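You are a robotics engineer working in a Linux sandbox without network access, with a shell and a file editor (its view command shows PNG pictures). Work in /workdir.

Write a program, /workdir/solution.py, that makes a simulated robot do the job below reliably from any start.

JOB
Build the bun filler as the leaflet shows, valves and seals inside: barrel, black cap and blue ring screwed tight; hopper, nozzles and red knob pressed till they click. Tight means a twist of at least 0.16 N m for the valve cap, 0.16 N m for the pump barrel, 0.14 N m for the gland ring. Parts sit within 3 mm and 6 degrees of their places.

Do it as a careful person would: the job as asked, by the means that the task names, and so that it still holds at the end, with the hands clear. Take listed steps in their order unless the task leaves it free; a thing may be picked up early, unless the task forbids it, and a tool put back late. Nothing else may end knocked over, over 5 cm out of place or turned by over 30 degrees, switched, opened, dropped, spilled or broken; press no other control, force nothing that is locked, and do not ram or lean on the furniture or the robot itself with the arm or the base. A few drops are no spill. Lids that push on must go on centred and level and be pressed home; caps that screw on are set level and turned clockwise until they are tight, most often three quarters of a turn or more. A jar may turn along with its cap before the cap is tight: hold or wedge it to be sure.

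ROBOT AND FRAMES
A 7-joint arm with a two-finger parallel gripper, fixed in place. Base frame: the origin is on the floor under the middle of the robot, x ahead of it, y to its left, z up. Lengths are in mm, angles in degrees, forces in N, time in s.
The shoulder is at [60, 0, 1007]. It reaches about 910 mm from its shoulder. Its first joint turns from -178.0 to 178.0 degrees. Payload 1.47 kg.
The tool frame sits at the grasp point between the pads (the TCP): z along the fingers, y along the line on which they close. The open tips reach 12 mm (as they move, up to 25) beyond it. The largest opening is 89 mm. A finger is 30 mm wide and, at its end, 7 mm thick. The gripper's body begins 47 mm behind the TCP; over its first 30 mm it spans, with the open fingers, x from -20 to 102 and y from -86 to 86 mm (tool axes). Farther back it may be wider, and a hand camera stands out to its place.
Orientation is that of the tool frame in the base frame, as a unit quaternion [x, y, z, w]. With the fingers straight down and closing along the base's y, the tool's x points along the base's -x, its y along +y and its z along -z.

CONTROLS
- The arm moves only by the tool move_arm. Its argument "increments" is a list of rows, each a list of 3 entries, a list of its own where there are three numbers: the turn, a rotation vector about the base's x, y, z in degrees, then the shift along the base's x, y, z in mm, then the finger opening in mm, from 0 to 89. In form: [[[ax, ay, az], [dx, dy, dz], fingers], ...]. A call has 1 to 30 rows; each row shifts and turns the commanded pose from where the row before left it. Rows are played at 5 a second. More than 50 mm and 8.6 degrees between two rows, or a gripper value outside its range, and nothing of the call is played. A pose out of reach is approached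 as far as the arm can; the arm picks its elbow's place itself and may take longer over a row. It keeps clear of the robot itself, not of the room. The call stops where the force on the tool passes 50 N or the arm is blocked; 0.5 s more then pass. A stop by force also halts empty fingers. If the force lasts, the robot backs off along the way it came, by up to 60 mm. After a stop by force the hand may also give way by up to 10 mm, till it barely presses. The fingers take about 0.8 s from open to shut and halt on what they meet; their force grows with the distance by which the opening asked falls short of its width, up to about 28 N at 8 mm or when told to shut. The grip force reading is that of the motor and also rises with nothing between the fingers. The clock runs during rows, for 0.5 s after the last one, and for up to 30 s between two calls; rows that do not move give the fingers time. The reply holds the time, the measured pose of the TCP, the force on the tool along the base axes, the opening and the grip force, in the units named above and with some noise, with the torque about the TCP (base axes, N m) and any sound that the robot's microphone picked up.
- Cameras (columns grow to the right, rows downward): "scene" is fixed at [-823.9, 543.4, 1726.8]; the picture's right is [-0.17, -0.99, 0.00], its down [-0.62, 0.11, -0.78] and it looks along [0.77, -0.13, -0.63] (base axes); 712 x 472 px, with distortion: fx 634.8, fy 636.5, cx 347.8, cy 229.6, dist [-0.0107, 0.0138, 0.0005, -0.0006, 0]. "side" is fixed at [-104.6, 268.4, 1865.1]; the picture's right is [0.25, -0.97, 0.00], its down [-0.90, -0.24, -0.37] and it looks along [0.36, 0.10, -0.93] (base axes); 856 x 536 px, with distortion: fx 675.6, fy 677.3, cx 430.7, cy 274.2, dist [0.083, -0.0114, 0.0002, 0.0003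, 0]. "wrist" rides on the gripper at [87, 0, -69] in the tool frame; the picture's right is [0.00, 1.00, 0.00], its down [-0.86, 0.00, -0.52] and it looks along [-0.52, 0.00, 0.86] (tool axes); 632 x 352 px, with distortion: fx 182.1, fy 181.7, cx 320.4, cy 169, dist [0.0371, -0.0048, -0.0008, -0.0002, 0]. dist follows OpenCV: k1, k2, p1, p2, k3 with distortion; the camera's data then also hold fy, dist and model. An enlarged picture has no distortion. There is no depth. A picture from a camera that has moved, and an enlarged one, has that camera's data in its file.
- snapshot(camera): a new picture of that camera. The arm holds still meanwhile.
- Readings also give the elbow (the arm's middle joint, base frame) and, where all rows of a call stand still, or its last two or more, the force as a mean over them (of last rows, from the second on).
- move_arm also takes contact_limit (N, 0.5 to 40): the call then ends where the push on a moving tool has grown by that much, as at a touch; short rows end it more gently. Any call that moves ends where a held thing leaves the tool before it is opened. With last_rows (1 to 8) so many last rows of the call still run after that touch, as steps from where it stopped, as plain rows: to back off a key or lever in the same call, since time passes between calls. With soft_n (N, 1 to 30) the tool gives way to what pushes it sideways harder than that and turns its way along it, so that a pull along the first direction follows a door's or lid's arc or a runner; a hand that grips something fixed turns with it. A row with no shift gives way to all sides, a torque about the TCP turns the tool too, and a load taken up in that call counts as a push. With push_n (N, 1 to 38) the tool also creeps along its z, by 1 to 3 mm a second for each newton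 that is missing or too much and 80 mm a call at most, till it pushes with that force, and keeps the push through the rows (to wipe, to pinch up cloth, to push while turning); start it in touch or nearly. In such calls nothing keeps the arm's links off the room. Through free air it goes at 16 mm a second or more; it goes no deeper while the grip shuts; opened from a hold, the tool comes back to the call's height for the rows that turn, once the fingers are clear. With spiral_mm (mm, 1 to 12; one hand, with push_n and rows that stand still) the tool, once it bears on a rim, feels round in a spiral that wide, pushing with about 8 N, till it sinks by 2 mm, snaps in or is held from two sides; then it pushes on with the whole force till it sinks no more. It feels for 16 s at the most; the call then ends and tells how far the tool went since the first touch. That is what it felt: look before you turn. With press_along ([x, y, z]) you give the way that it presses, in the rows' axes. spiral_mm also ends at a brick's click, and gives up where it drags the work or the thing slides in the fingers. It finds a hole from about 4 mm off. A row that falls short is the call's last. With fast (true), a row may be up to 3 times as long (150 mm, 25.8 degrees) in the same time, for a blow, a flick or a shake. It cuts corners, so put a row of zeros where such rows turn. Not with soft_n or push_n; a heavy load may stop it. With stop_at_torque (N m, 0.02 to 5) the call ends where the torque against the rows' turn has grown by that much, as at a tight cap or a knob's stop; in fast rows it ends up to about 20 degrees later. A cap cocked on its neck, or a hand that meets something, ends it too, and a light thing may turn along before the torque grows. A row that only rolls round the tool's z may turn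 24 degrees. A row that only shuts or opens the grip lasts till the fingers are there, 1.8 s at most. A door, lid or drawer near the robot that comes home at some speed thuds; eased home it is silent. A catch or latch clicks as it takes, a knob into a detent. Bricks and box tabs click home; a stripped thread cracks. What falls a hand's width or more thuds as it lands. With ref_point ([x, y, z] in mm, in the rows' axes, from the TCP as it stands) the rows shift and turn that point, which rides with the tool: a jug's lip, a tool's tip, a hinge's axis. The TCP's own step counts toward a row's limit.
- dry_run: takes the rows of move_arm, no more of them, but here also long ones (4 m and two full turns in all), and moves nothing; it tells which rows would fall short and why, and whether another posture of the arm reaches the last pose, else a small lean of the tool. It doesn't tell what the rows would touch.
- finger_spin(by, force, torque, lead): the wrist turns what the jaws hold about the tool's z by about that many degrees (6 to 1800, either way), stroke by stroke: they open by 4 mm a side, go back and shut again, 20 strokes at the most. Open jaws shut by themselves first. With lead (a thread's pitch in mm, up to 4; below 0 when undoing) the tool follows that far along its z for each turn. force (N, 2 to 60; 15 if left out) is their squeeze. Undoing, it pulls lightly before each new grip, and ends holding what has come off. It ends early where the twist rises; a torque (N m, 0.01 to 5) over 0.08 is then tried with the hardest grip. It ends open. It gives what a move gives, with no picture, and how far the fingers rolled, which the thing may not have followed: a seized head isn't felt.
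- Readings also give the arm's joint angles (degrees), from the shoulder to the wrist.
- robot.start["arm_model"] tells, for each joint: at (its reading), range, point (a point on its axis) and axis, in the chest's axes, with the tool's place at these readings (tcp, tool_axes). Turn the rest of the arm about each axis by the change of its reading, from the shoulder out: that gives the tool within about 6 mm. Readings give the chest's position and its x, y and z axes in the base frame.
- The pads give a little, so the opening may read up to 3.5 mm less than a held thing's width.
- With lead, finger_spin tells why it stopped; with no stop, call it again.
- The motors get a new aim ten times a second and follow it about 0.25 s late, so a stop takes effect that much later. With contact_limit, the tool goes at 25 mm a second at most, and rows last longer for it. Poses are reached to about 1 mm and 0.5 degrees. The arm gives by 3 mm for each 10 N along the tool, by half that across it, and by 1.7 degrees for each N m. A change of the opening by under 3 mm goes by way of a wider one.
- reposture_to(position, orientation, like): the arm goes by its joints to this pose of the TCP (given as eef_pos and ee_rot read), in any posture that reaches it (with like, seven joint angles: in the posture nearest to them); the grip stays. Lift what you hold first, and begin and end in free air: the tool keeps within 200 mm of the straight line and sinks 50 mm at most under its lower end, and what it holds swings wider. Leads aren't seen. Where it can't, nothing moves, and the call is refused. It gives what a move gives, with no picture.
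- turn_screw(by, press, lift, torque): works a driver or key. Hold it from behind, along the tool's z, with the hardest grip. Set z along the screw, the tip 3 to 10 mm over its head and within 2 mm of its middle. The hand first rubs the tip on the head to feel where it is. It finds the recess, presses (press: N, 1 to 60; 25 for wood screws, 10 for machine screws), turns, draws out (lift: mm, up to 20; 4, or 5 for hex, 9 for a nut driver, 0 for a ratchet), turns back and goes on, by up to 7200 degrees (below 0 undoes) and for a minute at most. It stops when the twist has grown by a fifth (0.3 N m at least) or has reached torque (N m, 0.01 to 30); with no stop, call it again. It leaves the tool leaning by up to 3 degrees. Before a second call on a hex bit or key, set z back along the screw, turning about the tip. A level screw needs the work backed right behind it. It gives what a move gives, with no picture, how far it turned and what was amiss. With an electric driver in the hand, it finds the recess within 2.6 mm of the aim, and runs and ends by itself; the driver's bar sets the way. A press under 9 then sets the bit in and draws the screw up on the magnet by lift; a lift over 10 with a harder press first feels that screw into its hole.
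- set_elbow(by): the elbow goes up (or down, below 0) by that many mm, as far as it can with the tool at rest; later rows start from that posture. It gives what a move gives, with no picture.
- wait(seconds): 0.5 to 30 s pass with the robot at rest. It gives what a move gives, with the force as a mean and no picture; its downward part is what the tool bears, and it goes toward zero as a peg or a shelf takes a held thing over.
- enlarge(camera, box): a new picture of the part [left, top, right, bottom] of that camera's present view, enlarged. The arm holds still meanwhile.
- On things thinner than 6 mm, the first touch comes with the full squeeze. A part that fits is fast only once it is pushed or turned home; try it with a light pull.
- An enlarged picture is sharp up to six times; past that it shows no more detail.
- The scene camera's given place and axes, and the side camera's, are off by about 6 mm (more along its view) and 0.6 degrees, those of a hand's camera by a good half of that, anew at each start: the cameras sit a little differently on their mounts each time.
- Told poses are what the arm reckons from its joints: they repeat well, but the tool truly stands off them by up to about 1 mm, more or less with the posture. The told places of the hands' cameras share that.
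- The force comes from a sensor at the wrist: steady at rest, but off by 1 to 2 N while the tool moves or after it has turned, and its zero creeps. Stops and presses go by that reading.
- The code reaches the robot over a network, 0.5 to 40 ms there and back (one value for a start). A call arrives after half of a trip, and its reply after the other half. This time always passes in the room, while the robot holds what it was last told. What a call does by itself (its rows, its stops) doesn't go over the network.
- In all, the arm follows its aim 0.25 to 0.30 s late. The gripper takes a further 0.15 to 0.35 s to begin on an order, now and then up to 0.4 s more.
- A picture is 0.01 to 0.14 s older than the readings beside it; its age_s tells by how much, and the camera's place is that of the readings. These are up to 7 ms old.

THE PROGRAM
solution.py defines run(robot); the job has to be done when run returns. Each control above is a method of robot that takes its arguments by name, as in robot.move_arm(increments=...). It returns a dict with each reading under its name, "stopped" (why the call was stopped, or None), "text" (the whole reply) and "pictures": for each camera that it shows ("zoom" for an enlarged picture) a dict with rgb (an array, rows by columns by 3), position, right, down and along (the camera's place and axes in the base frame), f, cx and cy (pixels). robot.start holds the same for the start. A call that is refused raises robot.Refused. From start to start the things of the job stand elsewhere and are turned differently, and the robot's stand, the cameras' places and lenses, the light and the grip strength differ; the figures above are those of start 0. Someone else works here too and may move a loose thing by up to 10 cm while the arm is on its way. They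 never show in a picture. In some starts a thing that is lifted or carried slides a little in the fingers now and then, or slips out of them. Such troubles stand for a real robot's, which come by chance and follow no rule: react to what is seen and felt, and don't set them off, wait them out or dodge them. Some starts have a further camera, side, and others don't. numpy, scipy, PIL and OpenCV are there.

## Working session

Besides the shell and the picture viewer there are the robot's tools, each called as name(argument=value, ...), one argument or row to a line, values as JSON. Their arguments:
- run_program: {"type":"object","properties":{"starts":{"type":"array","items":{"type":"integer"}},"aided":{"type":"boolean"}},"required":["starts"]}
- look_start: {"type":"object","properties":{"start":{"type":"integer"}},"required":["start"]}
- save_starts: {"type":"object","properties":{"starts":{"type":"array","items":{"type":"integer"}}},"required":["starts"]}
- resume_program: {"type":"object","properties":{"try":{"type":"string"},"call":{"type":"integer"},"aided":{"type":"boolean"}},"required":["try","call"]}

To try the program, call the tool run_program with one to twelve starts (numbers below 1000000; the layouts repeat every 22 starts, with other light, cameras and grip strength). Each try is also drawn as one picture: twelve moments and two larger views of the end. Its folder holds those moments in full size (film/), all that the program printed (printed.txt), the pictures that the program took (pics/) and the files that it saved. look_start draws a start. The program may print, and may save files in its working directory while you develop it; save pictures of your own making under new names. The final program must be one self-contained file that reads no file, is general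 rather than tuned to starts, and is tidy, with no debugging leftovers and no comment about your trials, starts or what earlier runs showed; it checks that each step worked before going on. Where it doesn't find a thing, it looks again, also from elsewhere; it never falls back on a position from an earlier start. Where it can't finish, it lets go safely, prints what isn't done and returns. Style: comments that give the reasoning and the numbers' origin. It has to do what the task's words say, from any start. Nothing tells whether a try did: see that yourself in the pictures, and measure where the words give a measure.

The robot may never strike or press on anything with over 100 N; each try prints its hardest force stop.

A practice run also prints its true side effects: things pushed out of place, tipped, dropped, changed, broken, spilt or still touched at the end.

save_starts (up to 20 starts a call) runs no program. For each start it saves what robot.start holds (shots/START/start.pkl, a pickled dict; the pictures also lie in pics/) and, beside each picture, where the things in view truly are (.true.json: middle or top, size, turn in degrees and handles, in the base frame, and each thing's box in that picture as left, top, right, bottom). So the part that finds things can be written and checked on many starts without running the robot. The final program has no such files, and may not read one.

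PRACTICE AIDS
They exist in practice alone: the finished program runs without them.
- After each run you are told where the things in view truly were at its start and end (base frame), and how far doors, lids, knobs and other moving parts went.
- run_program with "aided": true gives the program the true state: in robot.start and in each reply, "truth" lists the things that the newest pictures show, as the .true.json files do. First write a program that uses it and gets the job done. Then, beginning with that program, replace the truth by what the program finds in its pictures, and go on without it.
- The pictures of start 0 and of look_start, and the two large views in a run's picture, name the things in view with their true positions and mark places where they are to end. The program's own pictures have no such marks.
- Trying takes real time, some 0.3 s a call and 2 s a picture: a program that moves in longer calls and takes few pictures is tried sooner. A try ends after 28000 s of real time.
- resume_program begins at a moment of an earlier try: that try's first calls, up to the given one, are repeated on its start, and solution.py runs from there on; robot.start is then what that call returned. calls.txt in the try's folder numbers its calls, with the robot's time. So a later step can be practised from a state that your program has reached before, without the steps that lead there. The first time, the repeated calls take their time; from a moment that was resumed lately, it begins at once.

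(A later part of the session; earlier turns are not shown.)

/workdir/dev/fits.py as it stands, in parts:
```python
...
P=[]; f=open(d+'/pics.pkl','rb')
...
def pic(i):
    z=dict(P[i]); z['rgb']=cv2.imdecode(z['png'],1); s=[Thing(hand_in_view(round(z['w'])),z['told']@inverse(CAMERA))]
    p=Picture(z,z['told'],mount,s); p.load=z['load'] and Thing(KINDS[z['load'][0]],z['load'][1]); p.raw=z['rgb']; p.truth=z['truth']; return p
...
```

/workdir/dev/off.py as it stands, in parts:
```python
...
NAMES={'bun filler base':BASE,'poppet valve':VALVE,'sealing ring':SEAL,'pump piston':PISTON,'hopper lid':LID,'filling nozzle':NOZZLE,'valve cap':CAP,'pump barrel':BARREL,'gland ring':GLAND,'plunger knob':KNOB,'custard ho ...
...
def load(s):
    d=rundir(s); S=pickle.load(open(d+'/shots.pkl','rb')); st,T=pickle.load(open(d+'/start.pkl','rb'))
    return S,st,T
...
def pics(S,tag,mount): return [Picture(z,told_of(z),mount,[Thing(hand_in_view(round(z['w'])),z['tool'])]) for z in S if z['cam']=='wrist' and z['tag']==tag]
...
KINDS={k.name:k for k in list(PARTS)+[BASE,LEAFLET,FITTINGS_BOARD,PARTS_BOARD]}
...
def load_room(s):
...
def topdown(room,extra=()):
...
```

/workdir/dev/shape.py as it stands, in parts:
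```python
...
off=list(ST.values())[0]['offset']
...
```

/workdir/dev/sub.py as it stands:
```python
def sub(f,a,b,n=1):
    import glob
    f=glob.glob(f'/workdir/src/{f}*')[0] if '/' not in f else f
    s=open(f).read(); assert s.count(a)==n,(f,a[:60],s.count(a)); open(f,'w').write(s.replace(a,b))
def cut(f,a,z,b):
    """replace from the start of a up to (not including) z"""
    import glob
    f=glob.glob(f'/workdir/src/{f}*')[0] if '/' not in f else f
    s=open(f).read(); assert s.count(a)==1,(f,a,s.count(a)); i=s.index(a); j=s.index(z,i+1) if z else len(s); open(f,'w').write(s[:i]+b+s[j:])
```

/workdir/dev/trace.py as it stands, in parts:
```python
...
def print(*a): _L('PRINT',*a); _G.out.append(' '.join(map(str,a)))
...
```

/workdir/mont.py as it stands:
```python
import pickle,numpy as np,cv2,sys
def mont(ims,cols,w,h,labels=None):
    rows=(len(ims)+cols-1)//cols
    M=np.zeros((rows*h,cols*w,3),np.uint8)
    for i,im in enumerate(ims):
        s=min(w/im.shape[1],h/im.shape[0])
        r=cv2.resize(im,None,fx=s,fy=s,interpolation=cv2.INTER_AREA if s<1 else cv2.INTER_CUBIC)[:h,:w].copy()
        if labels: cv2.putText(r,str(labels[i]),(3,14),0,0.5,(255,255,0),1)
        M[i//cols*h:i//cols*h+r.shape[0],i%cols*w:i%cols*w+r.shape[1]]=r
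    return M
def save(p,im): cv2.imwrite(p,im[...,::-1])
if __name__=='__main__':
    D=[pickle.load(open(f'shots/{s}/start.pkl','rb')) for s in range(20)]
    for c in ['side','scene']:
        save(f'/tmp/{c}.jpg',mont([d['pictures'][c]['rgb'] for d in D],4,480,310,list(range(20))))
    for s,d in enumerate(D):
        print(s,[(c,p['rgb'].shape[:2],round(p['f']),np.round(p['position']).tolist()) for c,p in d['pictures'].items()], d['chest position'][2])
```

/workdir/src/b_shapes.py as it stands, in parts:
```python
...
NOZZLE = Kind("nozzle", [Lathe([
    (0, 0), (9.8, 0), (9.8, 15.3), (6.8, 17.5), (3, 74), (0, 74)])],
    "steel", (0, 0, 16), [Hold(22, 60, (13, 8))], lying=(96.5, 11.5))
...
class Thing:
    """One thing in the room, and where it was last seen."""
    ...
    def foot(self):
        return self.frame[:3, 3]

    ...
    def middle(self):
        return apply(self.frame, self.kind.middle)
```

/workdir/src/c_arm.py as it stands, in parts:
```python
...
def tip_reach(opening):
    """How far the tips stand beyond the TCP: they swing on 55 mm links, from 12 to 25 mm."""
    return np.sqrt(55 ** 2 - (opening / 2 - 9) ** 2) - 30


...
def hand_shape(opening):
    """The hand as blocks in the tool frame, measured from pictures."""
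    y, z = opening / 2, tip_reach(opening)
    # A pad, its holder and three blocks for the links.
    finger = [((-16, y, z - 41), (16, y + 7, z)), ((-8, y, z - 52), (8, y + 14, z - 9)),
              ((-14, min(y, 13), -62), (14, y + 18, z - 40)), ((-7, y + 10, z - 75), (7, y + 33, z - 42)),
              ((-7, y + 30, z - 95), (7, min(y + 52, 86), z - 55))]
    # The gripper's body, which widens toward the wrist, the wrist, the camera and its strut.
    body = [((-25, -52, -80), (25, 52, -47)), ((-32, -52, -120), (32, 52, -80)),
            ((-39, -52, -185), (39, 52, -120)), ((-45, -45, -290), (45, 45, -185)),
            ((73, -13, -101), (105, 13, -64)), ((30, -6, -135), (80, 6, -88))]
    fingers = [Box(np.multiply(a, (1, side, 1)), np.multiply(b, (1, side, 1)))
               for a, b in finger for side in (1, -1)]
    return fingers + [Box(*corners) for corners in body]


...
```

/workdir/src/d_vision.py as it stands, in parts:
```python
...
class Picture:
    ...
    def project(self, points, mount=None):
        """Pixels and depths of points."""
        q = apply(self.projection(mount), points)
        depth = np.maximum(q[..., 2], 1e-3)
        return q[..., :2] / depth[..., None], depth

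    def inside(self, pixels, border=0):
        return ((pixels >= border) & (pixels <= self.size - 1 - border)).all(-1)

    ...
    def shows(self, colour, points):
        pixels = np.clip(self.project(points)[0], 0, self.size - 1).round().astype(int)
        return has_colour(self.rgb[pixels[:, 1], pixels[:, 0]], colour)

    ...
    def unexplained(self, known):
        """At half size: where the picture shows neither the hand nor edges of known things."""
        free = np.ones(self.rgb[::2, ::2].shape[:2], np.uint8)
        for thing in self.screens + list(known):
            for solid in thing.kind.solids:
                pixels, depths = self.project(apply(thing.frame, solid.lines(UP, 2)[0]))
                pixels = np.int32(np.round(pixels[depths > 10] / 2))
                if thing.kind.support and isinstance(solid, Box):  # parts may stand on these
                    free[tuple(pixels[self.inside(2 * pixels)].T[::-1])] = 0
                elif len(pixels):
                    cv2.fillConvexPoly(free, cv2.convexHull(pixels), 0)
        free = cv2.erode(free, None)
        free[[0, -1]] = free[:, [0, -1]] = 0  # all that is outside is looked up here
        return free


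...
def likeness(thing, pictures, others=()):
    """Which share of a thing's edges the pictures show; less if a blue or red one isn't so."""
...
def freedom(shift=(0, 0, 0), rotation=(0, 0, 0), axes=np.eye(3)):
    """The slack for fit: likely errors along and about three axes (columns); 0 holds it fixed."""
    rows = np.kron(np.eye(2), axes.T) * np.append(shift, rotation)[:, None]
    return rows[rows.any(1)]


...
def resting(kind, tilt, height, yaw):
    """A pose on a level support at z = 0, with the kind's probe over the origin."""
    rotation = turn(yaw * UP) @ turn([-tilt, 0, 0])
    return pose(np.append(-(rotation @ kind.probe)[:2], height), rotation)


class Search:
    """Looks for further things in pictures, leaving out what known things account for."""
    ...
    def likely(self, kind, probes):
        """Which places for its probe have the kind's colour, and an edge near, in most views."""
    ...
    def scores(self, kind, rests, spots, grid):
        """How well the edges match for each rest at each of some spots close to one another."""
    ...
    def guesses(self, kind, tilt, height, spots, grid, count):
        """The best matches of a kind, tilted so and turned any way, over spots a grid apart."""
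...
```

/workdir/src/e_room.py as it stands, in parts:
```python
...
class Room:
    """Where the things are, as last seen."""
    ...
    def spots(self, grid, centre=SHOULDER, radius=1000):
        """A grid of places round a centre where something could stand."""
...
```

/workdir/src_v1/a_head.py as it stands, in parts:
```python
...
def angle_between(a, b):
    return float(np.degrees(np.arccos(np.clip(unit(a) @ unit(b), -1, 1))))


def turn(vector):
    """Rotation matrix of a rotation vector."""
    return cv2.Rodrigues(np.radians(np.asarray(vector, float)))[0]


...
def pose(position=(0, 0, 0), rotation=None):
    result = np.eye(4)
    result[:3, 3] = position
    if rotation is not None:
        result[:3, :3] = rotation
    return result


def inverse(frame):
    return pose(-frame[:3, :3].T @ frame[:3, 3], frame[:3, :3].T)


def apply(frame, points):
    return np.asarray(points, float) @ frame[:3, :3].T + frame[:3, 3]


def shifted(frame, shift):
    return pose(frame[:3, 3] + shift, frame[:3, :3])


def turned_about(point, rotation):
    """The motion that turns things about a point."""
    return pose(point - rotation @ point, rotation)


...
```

View /tmp/m.jpg

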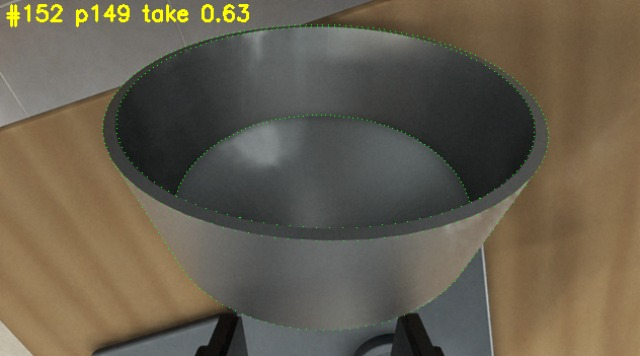

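```bash
cd /workdir && cat > dev/moves.py <<'E'
"""python dev/moves.py RUNPREFIX : true moves of things that were not in the hand"""
import pickle,glob,sys,numpy as np
for d in sorted(glob.glob('/workdir/runs/'+sys.argv[1]+'*')):
    f=open(d+'/pics.pkl','rb'); seen={}; i=-1; out=[]; handled=set()
    while True:
        try: z=pickle.load(f); i+=1
        except Exception: break
        for t in z['truth']:
            c=np.array(t.get('centre',t.get('top'))); L=seen.setdefault(t['name'],[])
            if c[2]>(770 if 'ring' in t['name'] or 'valve' in t['name'] or 'knob' in t['name'] or 'lid' in t['name'] else 790 if 'nozzle' in t['name'] else 812): continue
            if all(np.linalg.norm(c-o)>4 for o in L):
                if len(L)>=(2 if t['name'] in('poppet valve','sealing ring','filling nozzle') else 1): out.append(f"p{i} {t['name']} {[o.astype(int).tolist() for o in L[-2:]]} -> {c.astype(int).tolist()} r{np.hypot(c[0]-60,c[1]):.0f} tilt {t.get('tilt')}")
                L.append(c)
    print('##',d[-11:]); print('\n'.join(out[:5]))
E
python dev/moves.py 016; grep -E "find_parts|PRINT" runs/016_start0/log.txt | cut -c1-200; python - <<'E'
import pickle,numpy as np
f=open('/workdir/runs/016_start0/pics.pkl','rb'); i=0; L=[]
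while True:
    try: z=pickle.load(f)
    except: break
    if any(t['name']=='poppet valve' and abs(t['centre'][0]-387)<5 for t in z['truth']): L.append(i)
    i+=1
print(L)
E
```

```text
## /016_start0

## /016_start1
p139 custard hopper [[221, 835, 795]] -> [580, 361, 803] r633 tilt 0
p174 filling nozzle [[703, 271, 785], [517, 273, 785]] -> [641, 160, 785] r603 tilt 0
## 016_start11
p90 pump barrel [[781, 327, 760]] -> [700, 79, 791] r645 tilt 92
p91 pump barrel [[781, 327, 760], [700, 79, 791]] -> [704, 78, 768] r649 tilt 93
p180 filling nozzle [[610, 202, 785], [345, 217, 777]] -> [702, 79, 785] r647 tilt 0
p219 filling nozzle [[345, 217, 777], [702, 79, 785]] -> [281, 502, 785] r548 tilt 0
p226 filling nozzle [[702, 79, 785], [281, 502, 785]] -> [280, 501, 790] r547 tilt 5
## 016_start12
p90 pump barrel [[581, 440, 760]] -> [541, 420, 776] r639 tilt 91
p91 pump barrel [[581, 440, 760], [541, 420, 776]] -> [537, 418, 760] r634 tilt 93
p96 pump barrel [[541, 420, 776], [537, 418, 760]] -> [540, 419, 810] r637 tilt 2
p97 pump barrel [[537, 418, 760], [540, 419, 810]] -> [539, 421, 785] r638 tilt 0
## /016_start3
p55 valve cap [[685, 453, 759]] -> [540, 400, 763] r625 tilt 0
p174 filling nozzle [[627, 416, 785], [343, 407, 777]] -> [560, 400, 785] r640 tilt 0
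## /016_start4
p168 filling nozzle [[454, 224, 785], [392, 376, 777]] -> [360, 361, 777] r469 tilt 0
## /016_start6
p55 valve cap [[476, 119, 756]] -> [320, 400, 755] r477 tilt 0
p119 gland ring [[861, 138, 748]] -> [945, 118, 748] r893 tilt 0
## /016_start8
p90 pump barrel [[248, 101, 785]] -> [300, 440, 810] r501 tilt 0
p91 pump barrel [[248, 101, 785], [300, 440, 810]] -> [300, 441, 785] r502 tilt 0
p113 pump piston [[487, -5, 810]] -> [579, 80, 804] r525 tilt 2
p126 pump piston [[487, -5, 810], [579, 80, 804]] -> [578, 80, 812] r524 tilt 1
p128 pump piston [[579, 80, 804], [578, 80, 812]] -> [580, 79, 808] r526 tilt 2
  77   85.2  > find_parts ('hopper', [([-53.0, 708.0, 794.0], 0, 0.72)]) cpu 6.2
  77   85.2  > find_parts ('lid', [([126.0, 570.0, 764.0], 0, 0.83)]) cpu 2.4
  77   85.2  > find_parts ('blue ring', [([459.0, 68.0, 754.0], 18, 0.7)]) cpu 2.1
  77   85.2  > find_parts ('red knob', [([647.0, 437.0, 751.0], 1, 0.66)]) cpu 1.9
  77   85.2  > find_parts ('seal', [([47.0, 516.0, 758.0], 2, 0.71), ([-5.0, 577.0, 758.0], 3, 0.7)]) cpu 1.8
  77   85.2  > find_parts ('barrel', [([255.0, 266.0, 784.0], 0, 0.67)]) cpu 1.5
  77   85.2  > find_parts ('piston', [([418.0, 28.0, 740.0], 93, 0.44)]) cpu 4.0
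  77   85.2  > find_parts ('valve', [([624.0, 157.0, 765.0], 1, 0.61)]) cpu 1.3
  77   85.2  > find_parts ('black cap', [([611.0, 104.0, 763.0], 1, 0.65)]) cpu 3.3
  77   85.2  > find_parts ('nozzle', [([579.0, -25.0, 747.0], 96, 0.68), ([269.0, 198.0, 776.0], 0, 0.65)]) cpu 9.3
  85  122.8  > find_parts ('piston', [([337.0, 104.0, 750.0], 92, 0.49)]) cpu 0.3
 129  166.4  > find_parts ('piston', [([416.0, 41.0, 754.0], 97, 0.46)]) cpu 0.3
 192  210.2  > find_parts ('valve', []) cpu 1.4
 256  258.6  > find_parts ('valve', []) cpu 1.4
 319  304.3  > find_parts ('valve', []) cpu 1.4
 319  304.3 PRINT No valve is to be seen.
 322  309.5 PRINT Not done: outlet valve, black cap, hopper seal, barrel seal, barrel, piston, blue ring, red knob, hopper, lid, first nozzle, second nozzle.
[0, 1, 2, 3, 4, 5, 6, 7, 8, 9, 10, 11, 12, 13, 14, 15, 16, 17, 18, 19, 20, 21, 22, 23, 24, 25, 26, 27, 28, 29, 30, 31, 32, 33, 34, 35, 36, 37, 38, 39, 40, 41, 42, 43, 44, 45, 46, 47, 48, 49, 50, 51, 52, 53, 54, 55, 56, 57, 58, 59, 60, 61, 62, 63, 64, 65, 66, 67, 68, 69, 70, 71, 72, 73, 74, 75, 76, 77, 78, 79, 80, 81, 82, 83, 84, 85, 86, 87, 88, 89, 90, 91, 92, 93, 94, 95, 96, 97, 98, 99]
```

```bash
cd /workdir && cat > /tmp/t3.py <<'E'
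import sys; sys.argv=['','016_start0']
__name__='x'
exec(open('/workdir/dev/fits.py').read())
st=ST[1]; room=Room(); room.table=st['table']; room.base=Thing(BASE,st['base']); room.furniture=[Thing(KINDS[n],f) for n,f in st['furniture']]; room.loose=[Thing(KINDS[n],f) for n,f in st['loose']]
print([(t['name'],t['centre'],t.get('tilt')) for t in P[3]['truth'] if 'pist' in t['name'] or 'popp' in t['name'] or 'board' in t['name']]); print([(t.kind.name,t.foot.round()) for t in room.furniture])
a=topdown(room); ims=[cv2.resize(pic(i).raw,(500,280),interpolation=cv2.INTER_AREA) for i in (0,1)]
cv2.imwrite('/tmp/m.jpg',np.hstack([a,np.vstack(ims)])[...,::-1])
E
python /tmp/t3.py
```

```text
[('poppet valve', [625.0, 156.0, 766.0], 0), ('poppet valve', [387.0, 76.0, 758.0], 0), ('pump piston', [594.0, 242.0, 810.0], 0), ('grey parts board', [88.0, 623.0, 749.0], 0)]
[('leaflet', array([369., 568., 744.])), ('fittings board', array([532., 191., 740.])), ('parts board', array([ 88., 624., 740.]))]
```

View /tmp/m.jpg

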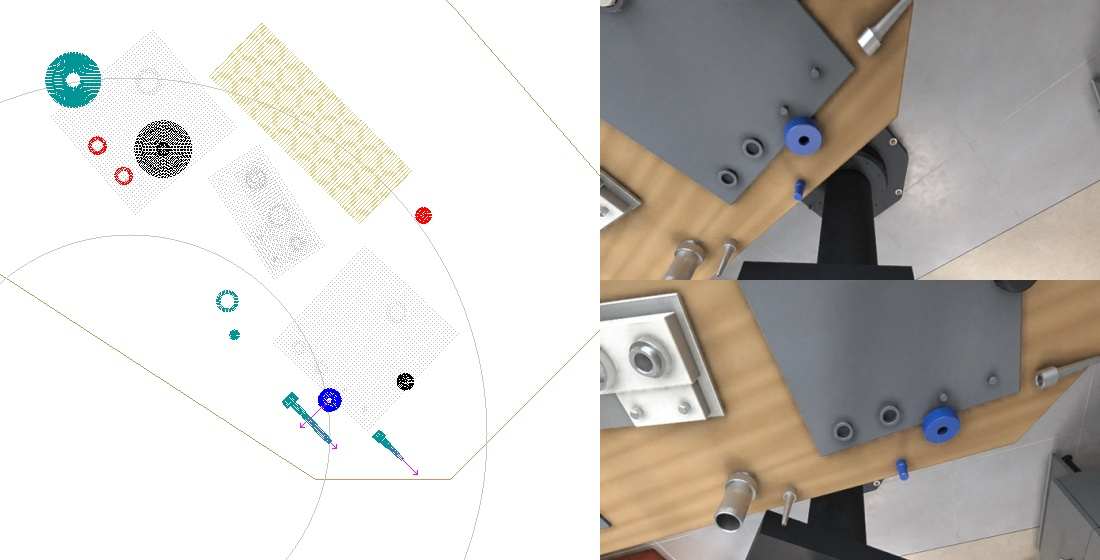

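```bash
cd /workdir && cat >> /tmp/t3.py <<'E'
pictures=[pic(i) for i in range(21)]
room.loose=[t for t in room.loose if t.kind in (HOPPER,LID,GLAND,KNOB,SEAL,BARREL)]
S=Search(pictures,room.things)
sp=room.spots(3,centre=np.array([594,242,0]),radius=7)
print(S.likely(PISTON,sp+[0,0,50]), S.scores(PISTON,[resting(PISTON,0,0,0)],sp,3).round(2).T)
t=fit(Thing(PISTON,pose((594,242,748))),pictures,freedom((3,3,3),(10,10,0)),room.things); print(t.score,t.foot)
ims=[]
for i,p in enumerate(pictures):
    q=p.project(t.foot+[0,0,50])[0]
    if p.inside(q):
        print(i,p.rgb[int(q[1]),int(q[0])],p.shows('steel',(t.foot+[0,0,50])[None]),S.free[i][int(q[1]//2),int(q[0]//2)],round(likeness(t,[p],room.things),2))
        ims.append(cv2.getRectSubPix(p.raw,(200,200),tuple(q)))
print([(g.middle.round(),g.score) for g in S.guesses(PISTON,0,0,room.spots(3),3,5)])
ims=ims[:12]; ims+= [0*ims[0]]*(12-len(ims))
cv2.imwrite('/tmp/m.jpg',np.vstack([np.hstack(ims[:6]),np.hstack(ims[6:])])[...,::-1])
E
python /tmp/t3.py | tail -n +3
```

```text
[ True  True  True  True False False False  True  True False False False
  True  True  True] [[0.17 0.3  0.4  0.28 0.22 0.48 0.41 0.21 0.32 0.52 0.37 0.2  0.32 0.37
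  0.2 ]]
0.7604174494564739 [593.49300985 243.00638259 747.30565757]
9 [113 117 120] [ True] 0 0.72
10 [153 155 156] [ True] 0 0.8
11 [81 83 84] [ True] 0 0.71
[(array([596., 236., 810.]), np.float64(0.3775785569807854)), (array([269., 197., 802.]), np.float64(0.34422851734042487)), (array([389.,  77., 802.]), np.float64(0.21213687786109)), (array([566.,  -4., 802.]), np.float64(0.20671017920313725)), (array([626., 155., 810.]), np.float64(0.19191865151509954))]
```

View /tmp/m.jpg

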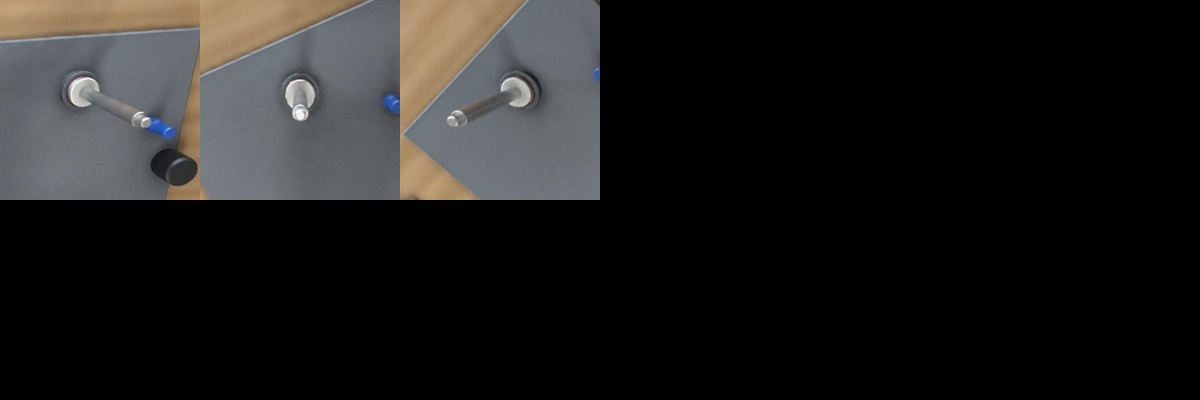

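```bash
cd /workdir && cat lay.py | head -20; cat dev/shape.py; python - <<'E'
exec(open('/workdir/dev/off.py').read())
for s in range(44,64):
    room,arm,_=load_room(s)
    print(s-44,[(t.kind.name,int(norm((t.middle-SHOULDER)[:2]))) for t in room.loose if not 370<norm((t.middle-SHOULDER)[:2])<760])
E
```

```text
import pickle,json,glob,numpy as np,sys
def truth(s):
    T={}
    for f in sorted(glob.glob(f'shots/{s}/pics/*.true.json')):
        for t in json.load(open(f))['things']:
            T[(t['name'],tuple(t['centre']))]=t
    return list(T.values())
if __name__=='__main__':
    import collections
    A=collections.defaultdict(list)
    for s in range(20):
        for t in truth(s): A[t['name']].append((s,t))
    for n,L in A.items():
        print(n,len(L),set(tuple(t['size']) for s,t in L))
        r=[np.hypot(t['centre'][0]-60,t['centre'][1]) for s,t in L]; a=[np.degrees(np.arctan2(t['centre'][1],t['centre'][0]-60)) for s,t in L]
        print('   r %.0f..%.0f  az %.0f..%.0f'%(min(r),max(r),min(a),max(a)), collections.Counter(t['foot_top_z'][0] for s,t in L if t['tilt']<2), [(s,t['centre'],t['tilt'],t['yaw']) for s,t in L if t['tilt']>=1])
"""python dev/shape.py RUN kindname[,kindname] [maxfit]"""
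import sys; A=sys.argv[:]; sys.argv=['',A[1]]; __name__='x'
exec(open('/workdir/dev/fits.py').read())
np.set_printoptions(precision=2,suppress=True)
off=list(ST.values())[0]['offset']
cal=[f for f in F if f[0]=='calibrate']
if cal:
    c=cal[-1]; print(mount); b=fit(Thing(BASE,c[3]),[pic(i) for i in c[4]],freedom((5,5,.7),(0,0,2)),blur=4,mount_slack=np.array([4,4,6,.4,.4,.4,.3])); print(mount,b.score,c[5],b.foot+off)
for name in A[2].split(','):
    K=KINDS[name]; G={}
    for c,kn,f0,f1,ids,sc,oth in F[:int(A[3]) if len(A)>3 else None]:
        if kn==name and c in('inspect','take','check_hold') and sc>max(.4,G.get(tuple(ids),(0,))[0]):
            G[tuple(ids)]=(sc,f1,[Thing(KINDS[n],x) for n,x in oth if not(n==kn and norm((x-f0)[:3,3])<45) and norm((x-f1)[:3,3])<200]*(c!='check_hold'))
    G=[[f,[pic(i) for i in ids],o] for ids,(sc,f,o) in G.items()]
    sec=K.solids[0].section
    def total(keep=False):
        r=[fit(Thing(K,f),p,freedom((1,1,1),(2,2,0),f[:3,:3]),o,blur=.7) for f,p,o in G]
        if keep:
            for g,t in zip(G,r): g[0]=t.frame
        return np.mean([t.score for t in r])
    groups=[]
    for j in (0,1):
        runs=[]
        for i in range(len(sec)):
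            if runs and sec[i,j]==sec[i-1,j]: runs[-1].append(i)
            else: runs.append([i])
        if len(runs)>1 and sec[0,j]==sec[-1,j]: runs[0]+=runs.pop()
        groups+=[(r,j) for r in runs if sec[r[0],j]!=0 and not(j==1 and sec[r[0],1]==K.height)]
    best=total(True); print(name,len(G),'%.3f'%best,sec.tolist())
    for st in (.6,.3):
        for r,j in groups:
            for sg in (1,-1):
                n=0
                while n<6:
                    sec[r,j]+=sg*st; t=total()
                    if t>best+.002: best=total(True); n+=1
                    else: sec[r,j]-=sg*st; break
                if n: break
    print('   ->','%.3f'%best,sec.round(1).tolist(),flush=True)
0 [('barrel', 328), ('valve', 334), ('nozzle', 287)]
1 [('hopper', 849), ('valve', 789)]
2 [('hopper', 807)]
3 [('black cap', 773)]
4 [('hopper', 822)]
5 [('hopper', 814)]
6 [('hopper', 775), ('blue ring', 812), ('valve', 760)]
7 [('hopper', 884), ('barrel', 297), ('valve', 319), ('nozzle', 311)]
8 [('hopper', 828), ('barrel', 213), ('valve', 352), ('black cap', 366)]
9 []
10 []
11 [('barrel', 793), ('valve', 353), ('nozzle', 356)]
12 [('hopper', 773)]
13 [('hopper', 769)]
14 []
15 []
16 [('hopper', 792), ('nozzle', 825)]
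17 [('hopper', 781)]
18 [('hopper', 810)]
19 []
```

```bash
cd /workdir && python dev/fits.py 016_start4 189 203 206
```

```text
(no output)
```

View /tmp/m.jpg

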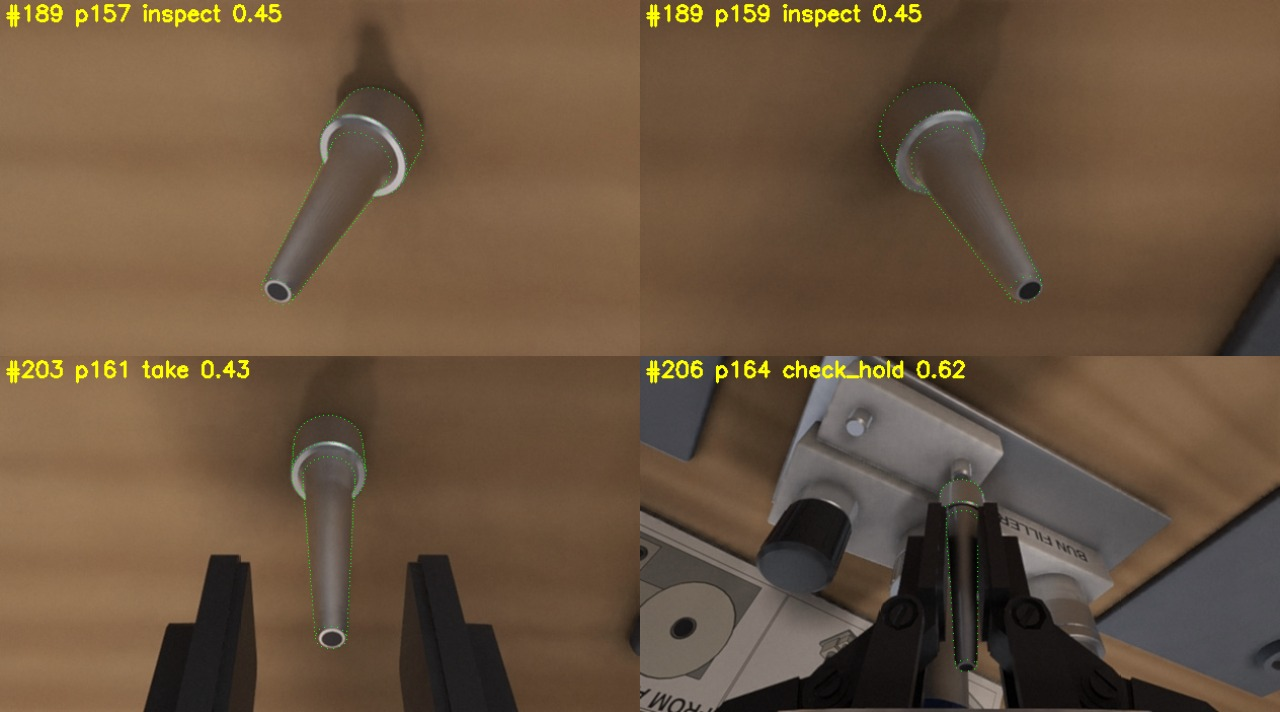

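```bash
cd /workdir && cp -r src src_v2 && python - <<'E'
exec(open('dev/sub.py').read())
sub('b_',"(0, 0), (9.8, 0), (9.8, 15.3), (6.8, 17.5), (3, 74), (0, 74)])],","(0, 0), (9.8, 0), (9.8, 15), (8.5, 16.2), (6.5, 22), (3, 74), (2.1, 74), (0, 60)])],")
E
time python dev/shape.py 016_start4 nozzle 260 & python dev/shape.py 016_start3 nozzle 330; wait
```

```text
[-0.87 -2.47 -8.86 -0.1  -0.38 -0.    0.13]
[-0.83 -2.28 -9.21 -0.1  -0.39 -0.01  0.16] 0.6350375331801815 0.6346312698306363 [438.48 505.34 741.85]
nozzle 18 0.579 [[0.0, 0.0], [9.8, 0.0], [9.8, 15.0], [8.5, 16.2], [6.5, 22.0], [3.0, 74.0], [2.1, 74.0], [0.0, 60.0]]
   -> 0.607 [[0.0, 0.0], [9.8, 0.0], [9.8, 16.2], [7.9, 15.6], [6.2, 21.4], [3.0, 74.0], [2.7, 74.0], [0.0, 60.0]]
[ 0.51  1.82  2.38 -0.02 -0.04 -0.08  0.08]
[ 0.49  1.92  2.32 -0.02 -0.04 -0.08  0.02] 0.6684598782887616 0.6674502533140475 [433.31 569.5  741.54]
nozzle 24 0.659 [[0.0, 0.0], [9.8, 0.0], [9.8, 15.0], [8.5, 16.2], [6.5, 22.0], [3.0, 74.0], [2.1, 74.0], [0.0, 60.0]]
   -> 0.695 [[0.0, 0.0], [9.8, 0.0], [9.8, 16.2], [7.9, 15.6], [5.9, 22.6], [3.0, 74.0], [2.7, 74.0], [0.0, 60.0]]
real	0m13.348s
user	0m13.154s
sys	0m0.076s
```

```bash
cd /workdir && python - <<'E'
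exec(open('dev/sub.py').read())
sub('b_',"(0, 0), (9.8, 0), (9.8, 15), (8.5, 16.2), (6.5, 22), (3, 74), (2.1, 74), (0, 60)])],","(0, 0), (9.8, 0), (9.8, 16), (8, 16), (6.1, 22), (2.9, 74), (0, 74)])],")
sub('c_','''    # The gripper's body, which widens toward the wrist, the wrist, the camera and its strut.
    body = [((-25, -52, -80), (25, 52, -47)), ((-32, -52, -120), (32, 52, -80)),
            ((-39, -52, -185), (39, 52, -120)), ((-45, -45, -290), (45, 45, -185)),
            ((73, -13, -101), (105, 13, -64)), ((30, -6, -135), (80, 6, -88))]''','''    # The gripper's body, which widens toward the wrist; the wrist; the camera and its strut;
    # the black box on the other side.
    body = [((-26, -52, -80), (29, 52, -47)), ((-33, -52, -120), (35, 52, -80)),
            ((-39, -53, -185), (39, 52, -120)), ((-45, -45, -290), (45, 45, -185)),
            ((73, -14, -102), (108, 14, -66)), ((30, -6, -130), (80, 6, -88)),
            ((-57, -17, -121), (-30, 17, -82))]''')
sub('d_','''                if thing.kind.support and isinstance(solid, Box):  # parts may stand on these
''','''                # Parts may stand on the base's blocks, on the boards and in their holders.
                if thing.kind.support and (isinstance(solid, Box) or thing.kind.height < 20):
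''')
E
cat > dev/test_hold.py <<'E'
"""in-hand estimator on logged pictures"""
import sys; A=sys.argv[:]; __name__='x'
import collections
def estimate(picture,hand,load,first,width):
    kind=load.kind; sag = 3 if kind is HOPPER else 0.5
    slack = freedom((1.5, sag / 2, 1.5), (sag, 3, sag), hand.frame[:3, :3])
    wide = freedom((3, sag / 2, 3), (sag, 5, sag), hand.frame[:3, :3])
    seen = fit(load, [picture], slack, blur=2)
    pinched = apply(hand.frame, [0, 0, tip_reach(width) - 5])
    slips = [turned_about(pinched, turn(angle * hand.frame[:3, 1])) @ shifted(first, -drop * UP)
             for drop, angle in product(np.arange(0,min(kind.height,28),5), (0, 9,-9,18,-18))]
    fits=[fit(Thing(kind, frame), [picture], wide,blur=3) for frame in slips]
    return seen,max(fits,key=lambda t:t.score)
for run in A[1:]:
    sys.argv=['',run]; exec(open('/workdir/dev/fits.py').read()); off=list(ST.values())[0]['offset']; first=None; cnt=collections.Counter()
    for i,z in enumerate(P):
        if 'check_hold' not in z['ctx']:
            if not z['load']: first=None
            continue
        p=pic(i); hand=p.screens[0]; load=p.load
        if first is None: first=inverse(hand.frame)@load.frame
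        T=min((t for t in z['truth'] if NAMES.get(t['name']) is load.kind),key=lambda t:norm(load.middle-t['centre']))
        e0=norm(apply(hand.frame@first,load.kind.middle)+off-T['centre'])
        cnt[load.kind]+=1
        if cnt[load.kind]>6 and e0<5: continue
        t0=time.process_time(); a,b=estimate(p,hand,Thing(load.kind,hand.frame@first),hand.frame@first,z['w'])
        f=lambda t:f's{t.score:.2f} e{(t.middle+off-T["centre"]).round(1)} t{angle_between(t.axis,UP):.1f}'
        if e0>4 or norm(a.foot-b.foot)>1.5 or a.score<.5: print(run[-2:],i,load.kind.name,'true tilt',T['tilt'],'|',f(a),'|',f(b),'%.1fs'%(time.process_time()-t0),flush=True)
E
python dev/test_hold.py 016_start8 016_start11 016_start6 > /tmp/a.txt & python dev/test_hold.py 016_start12 016_start4 016_start3 > /tmp/b.txt; wait; cat /tmp/a.txt /tmp/b.txt
```

```text
Traceback (most recent call last):
  File "/workdir/dev/test_hold.py", line 28, in <module>
    if e0>4 or norm(a.foot-b.foot)>1.5 or a.score<.5: print(run[-2:],i,load.kind.name,'true tilt',T['tilt'],'|',f(a),'|',f(b),'%.1fs'%(time.process_time()-t0),flush=True)
                                                            ~~~^^^^^
TypeError: 'function' object is not subscriptable
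Traceback (most recent call last):
  File "/workdir/dev/test_hold.py", line 28, in <module>
    if e0>4 or norm(a.foot-b.foot)>1.5 or a.score<.5: print(run[-2:],i,load.kind.name,'true tilt',T['tilt'],'|',f(a),'|',f(b),'%.1fs'%(time.process_time()-t0),flush=True)
                                                            ~~~^^^^^
TypeError: 'function' object is not subscriptable
```

```bash
cd /workdir && sed -i "s/for run in A/for rn in A/; s/sys.argv=\['',run\]/sys.argv=['',rn]/; s/print(run\[/print(rn[/" dev/test_hold.py; python dev/test_hold.py 016_start8 016_start11 016_start6 > /tmp/a.txt & python dev/test_hold.py 016_start12 016_start4 016_start3 > /tmp/b.txt; wait; cat /tmp/a.txt /tmp/b.txt
```

```text
t8 108 piston true tilt 15 | s0.27 e[-10.   10.5  25.3] t1.0 | s0.40 e[-4.3 15.4 24.5] t11.6 0.5s
t8 110 piston true tilt 16 | s0.19 e[-5.9 10.4 24.9] t13.1 | s0.38 e[ 2.8 17.7 -0.7] t0.4 0.5s
t8 111 piston true tilt 17 | s0.17 e[-0.1  1.5 27.5] t29.3 | s0.34 e[-13.8 -10.5  11.9] t45.5 0.5s
t8 112 piston true tilt 17 | s0.47 e[ 7.1  3.9 22.5] t11.4 | s0.70 e[ 1.  -0.8  2. ] t17.7 0.5s
t8 113 piston true tilt 2 | s0.39 e[ 2.3 -1.1 20.6] t1.7 | s0.64 e[ 0.3 -1.6 -0.3] t2.0 0.6s
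t8 119 piston true tilt 0 | s0.54 e[ 0.7 -0.8 13.3] t3.7 | s0.67 e[-0.  -1.4  0.3] t0.3 0.6s
t8 121 piston true tilt 4 | s0.46 e[ 0.5 -0.7 13.2] t2.9 | s0.67 e[ 0.5 -0.8  1.3] t4.2 0.5s
t8 122 piston true tilt 0 | s0.46 e[ 2.  -1.3 12.1] t0.7 | s0.62 e[ 0.6 -1.3  0.9] t0.4 0.6s
t8 123 piston true tilt 0 | s0.45 e[ 1.4 -1.3 12.1] t1.1 | s0.63 e[ 0.4 -1.3  1.1] t0.1 0.6s
t8 124 piston true tilt 0 | s0.44 e[ 2.  -1.3 12.4] t0.6 | s0.62 e[ 0.6 -1.4  1.1] t0.5 0.6s
t8 125 piston true tilt 0 | s0.41 e[ 1.2 -1.2 15. ] t1.7 | s0.63 e[-0.2 -1.2  0.4] t0.7 0.6s
t8 126 piston true tilt 1 | s0.42 e[ 1.1 -1.5 15.2] t1.6 | s0.63 e[-0.1 -1.6  0.8] t0.9 0.6s
t8 127 piston true tilt 0 | s0.37 e[-0.3 -1.4 19.3] t0.9 | s0.65 e[ 0.  -1.3  1.4] t0.5 0.6s
t8 128 piston true tilt 2 | s0.35 e[-0.6 -0.7 18. ] t0.8 | s0.62 e[-1.1 -0.7 -1.7] t1.9 0.6s
11 90 barrel true tilt 92 | s0.44 e[ 0.7  1.1 -0.6] t94.1 | s0.51 e[ 0.8  1.2 -1. ] t94.0 0.5s
11 224 nozzle true tilt 1 | s0.41 e[ 0.7 -0.7 19.9] t1.1 | s0.64 e[ 0.6 -1.2  2.7] t2.3 0.5s
11 226 nozzle true tilt 5 | s0.34 e[-0.  -1.  19.8] t2.5 | s0.65 e[0.2 0.1 0.7] t4.2 0.5s
t6 42 valve true tilt 1 | s0.66 e[ 0.7 -1.2  1.5] t1.5 | s0.68 e[-0.2 -2.2 -0.8] t0.6 0.6s
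t6 44 valve true tilt 1 | s0.63 e[ 0.7 -1.2  0.7] t0.1 | s0.63 e[-0.2 -2.1 -1.6] t1.0 0.5s
12 30 valve true tilt 1 | s0.61 e[-1.2  0.5 -0.3] t1.1 | s0.62 e[-0.   1.4  1.4] t2.3 0.8s
12 90 barrel true tilt 91 | s0.38 e[-1.3 -1.3  6.5] t93.0 | s0.70 e[-1.5  1.2 -0.5] t90.3 0.7s
t4 30 valve true tilt 1 | s0.52 e[ 0.1 -0.4  1.9] t2.0 | s0.52 e[-0.4 -1.4  0.7] t1.5 0.6s
t4 32 valve true tilt 2 | s0.47 e[ 0.3 -0.8  2.2] t0.3 | s0.47 e[ 0.4 -0.5  2.7] t1.2 0.5s
t4 78 seal true tilt 6 | s0.44 e[ 1.7 -0.   0.5] t2.5 | s0.57 e[ 1.  -0.8  1.2] t5.1 0.4s
t4 167 nozzle true tilt 0 | s0.41 e[-0.1 -1.   0.9] t1.0 | s0.46 e[3.8 3.8 0.3] t20.1 0.5s
```

```bash
cd /workdir && python dev/fits.py 016_start8 107 p112
```

```text
(no output)
```

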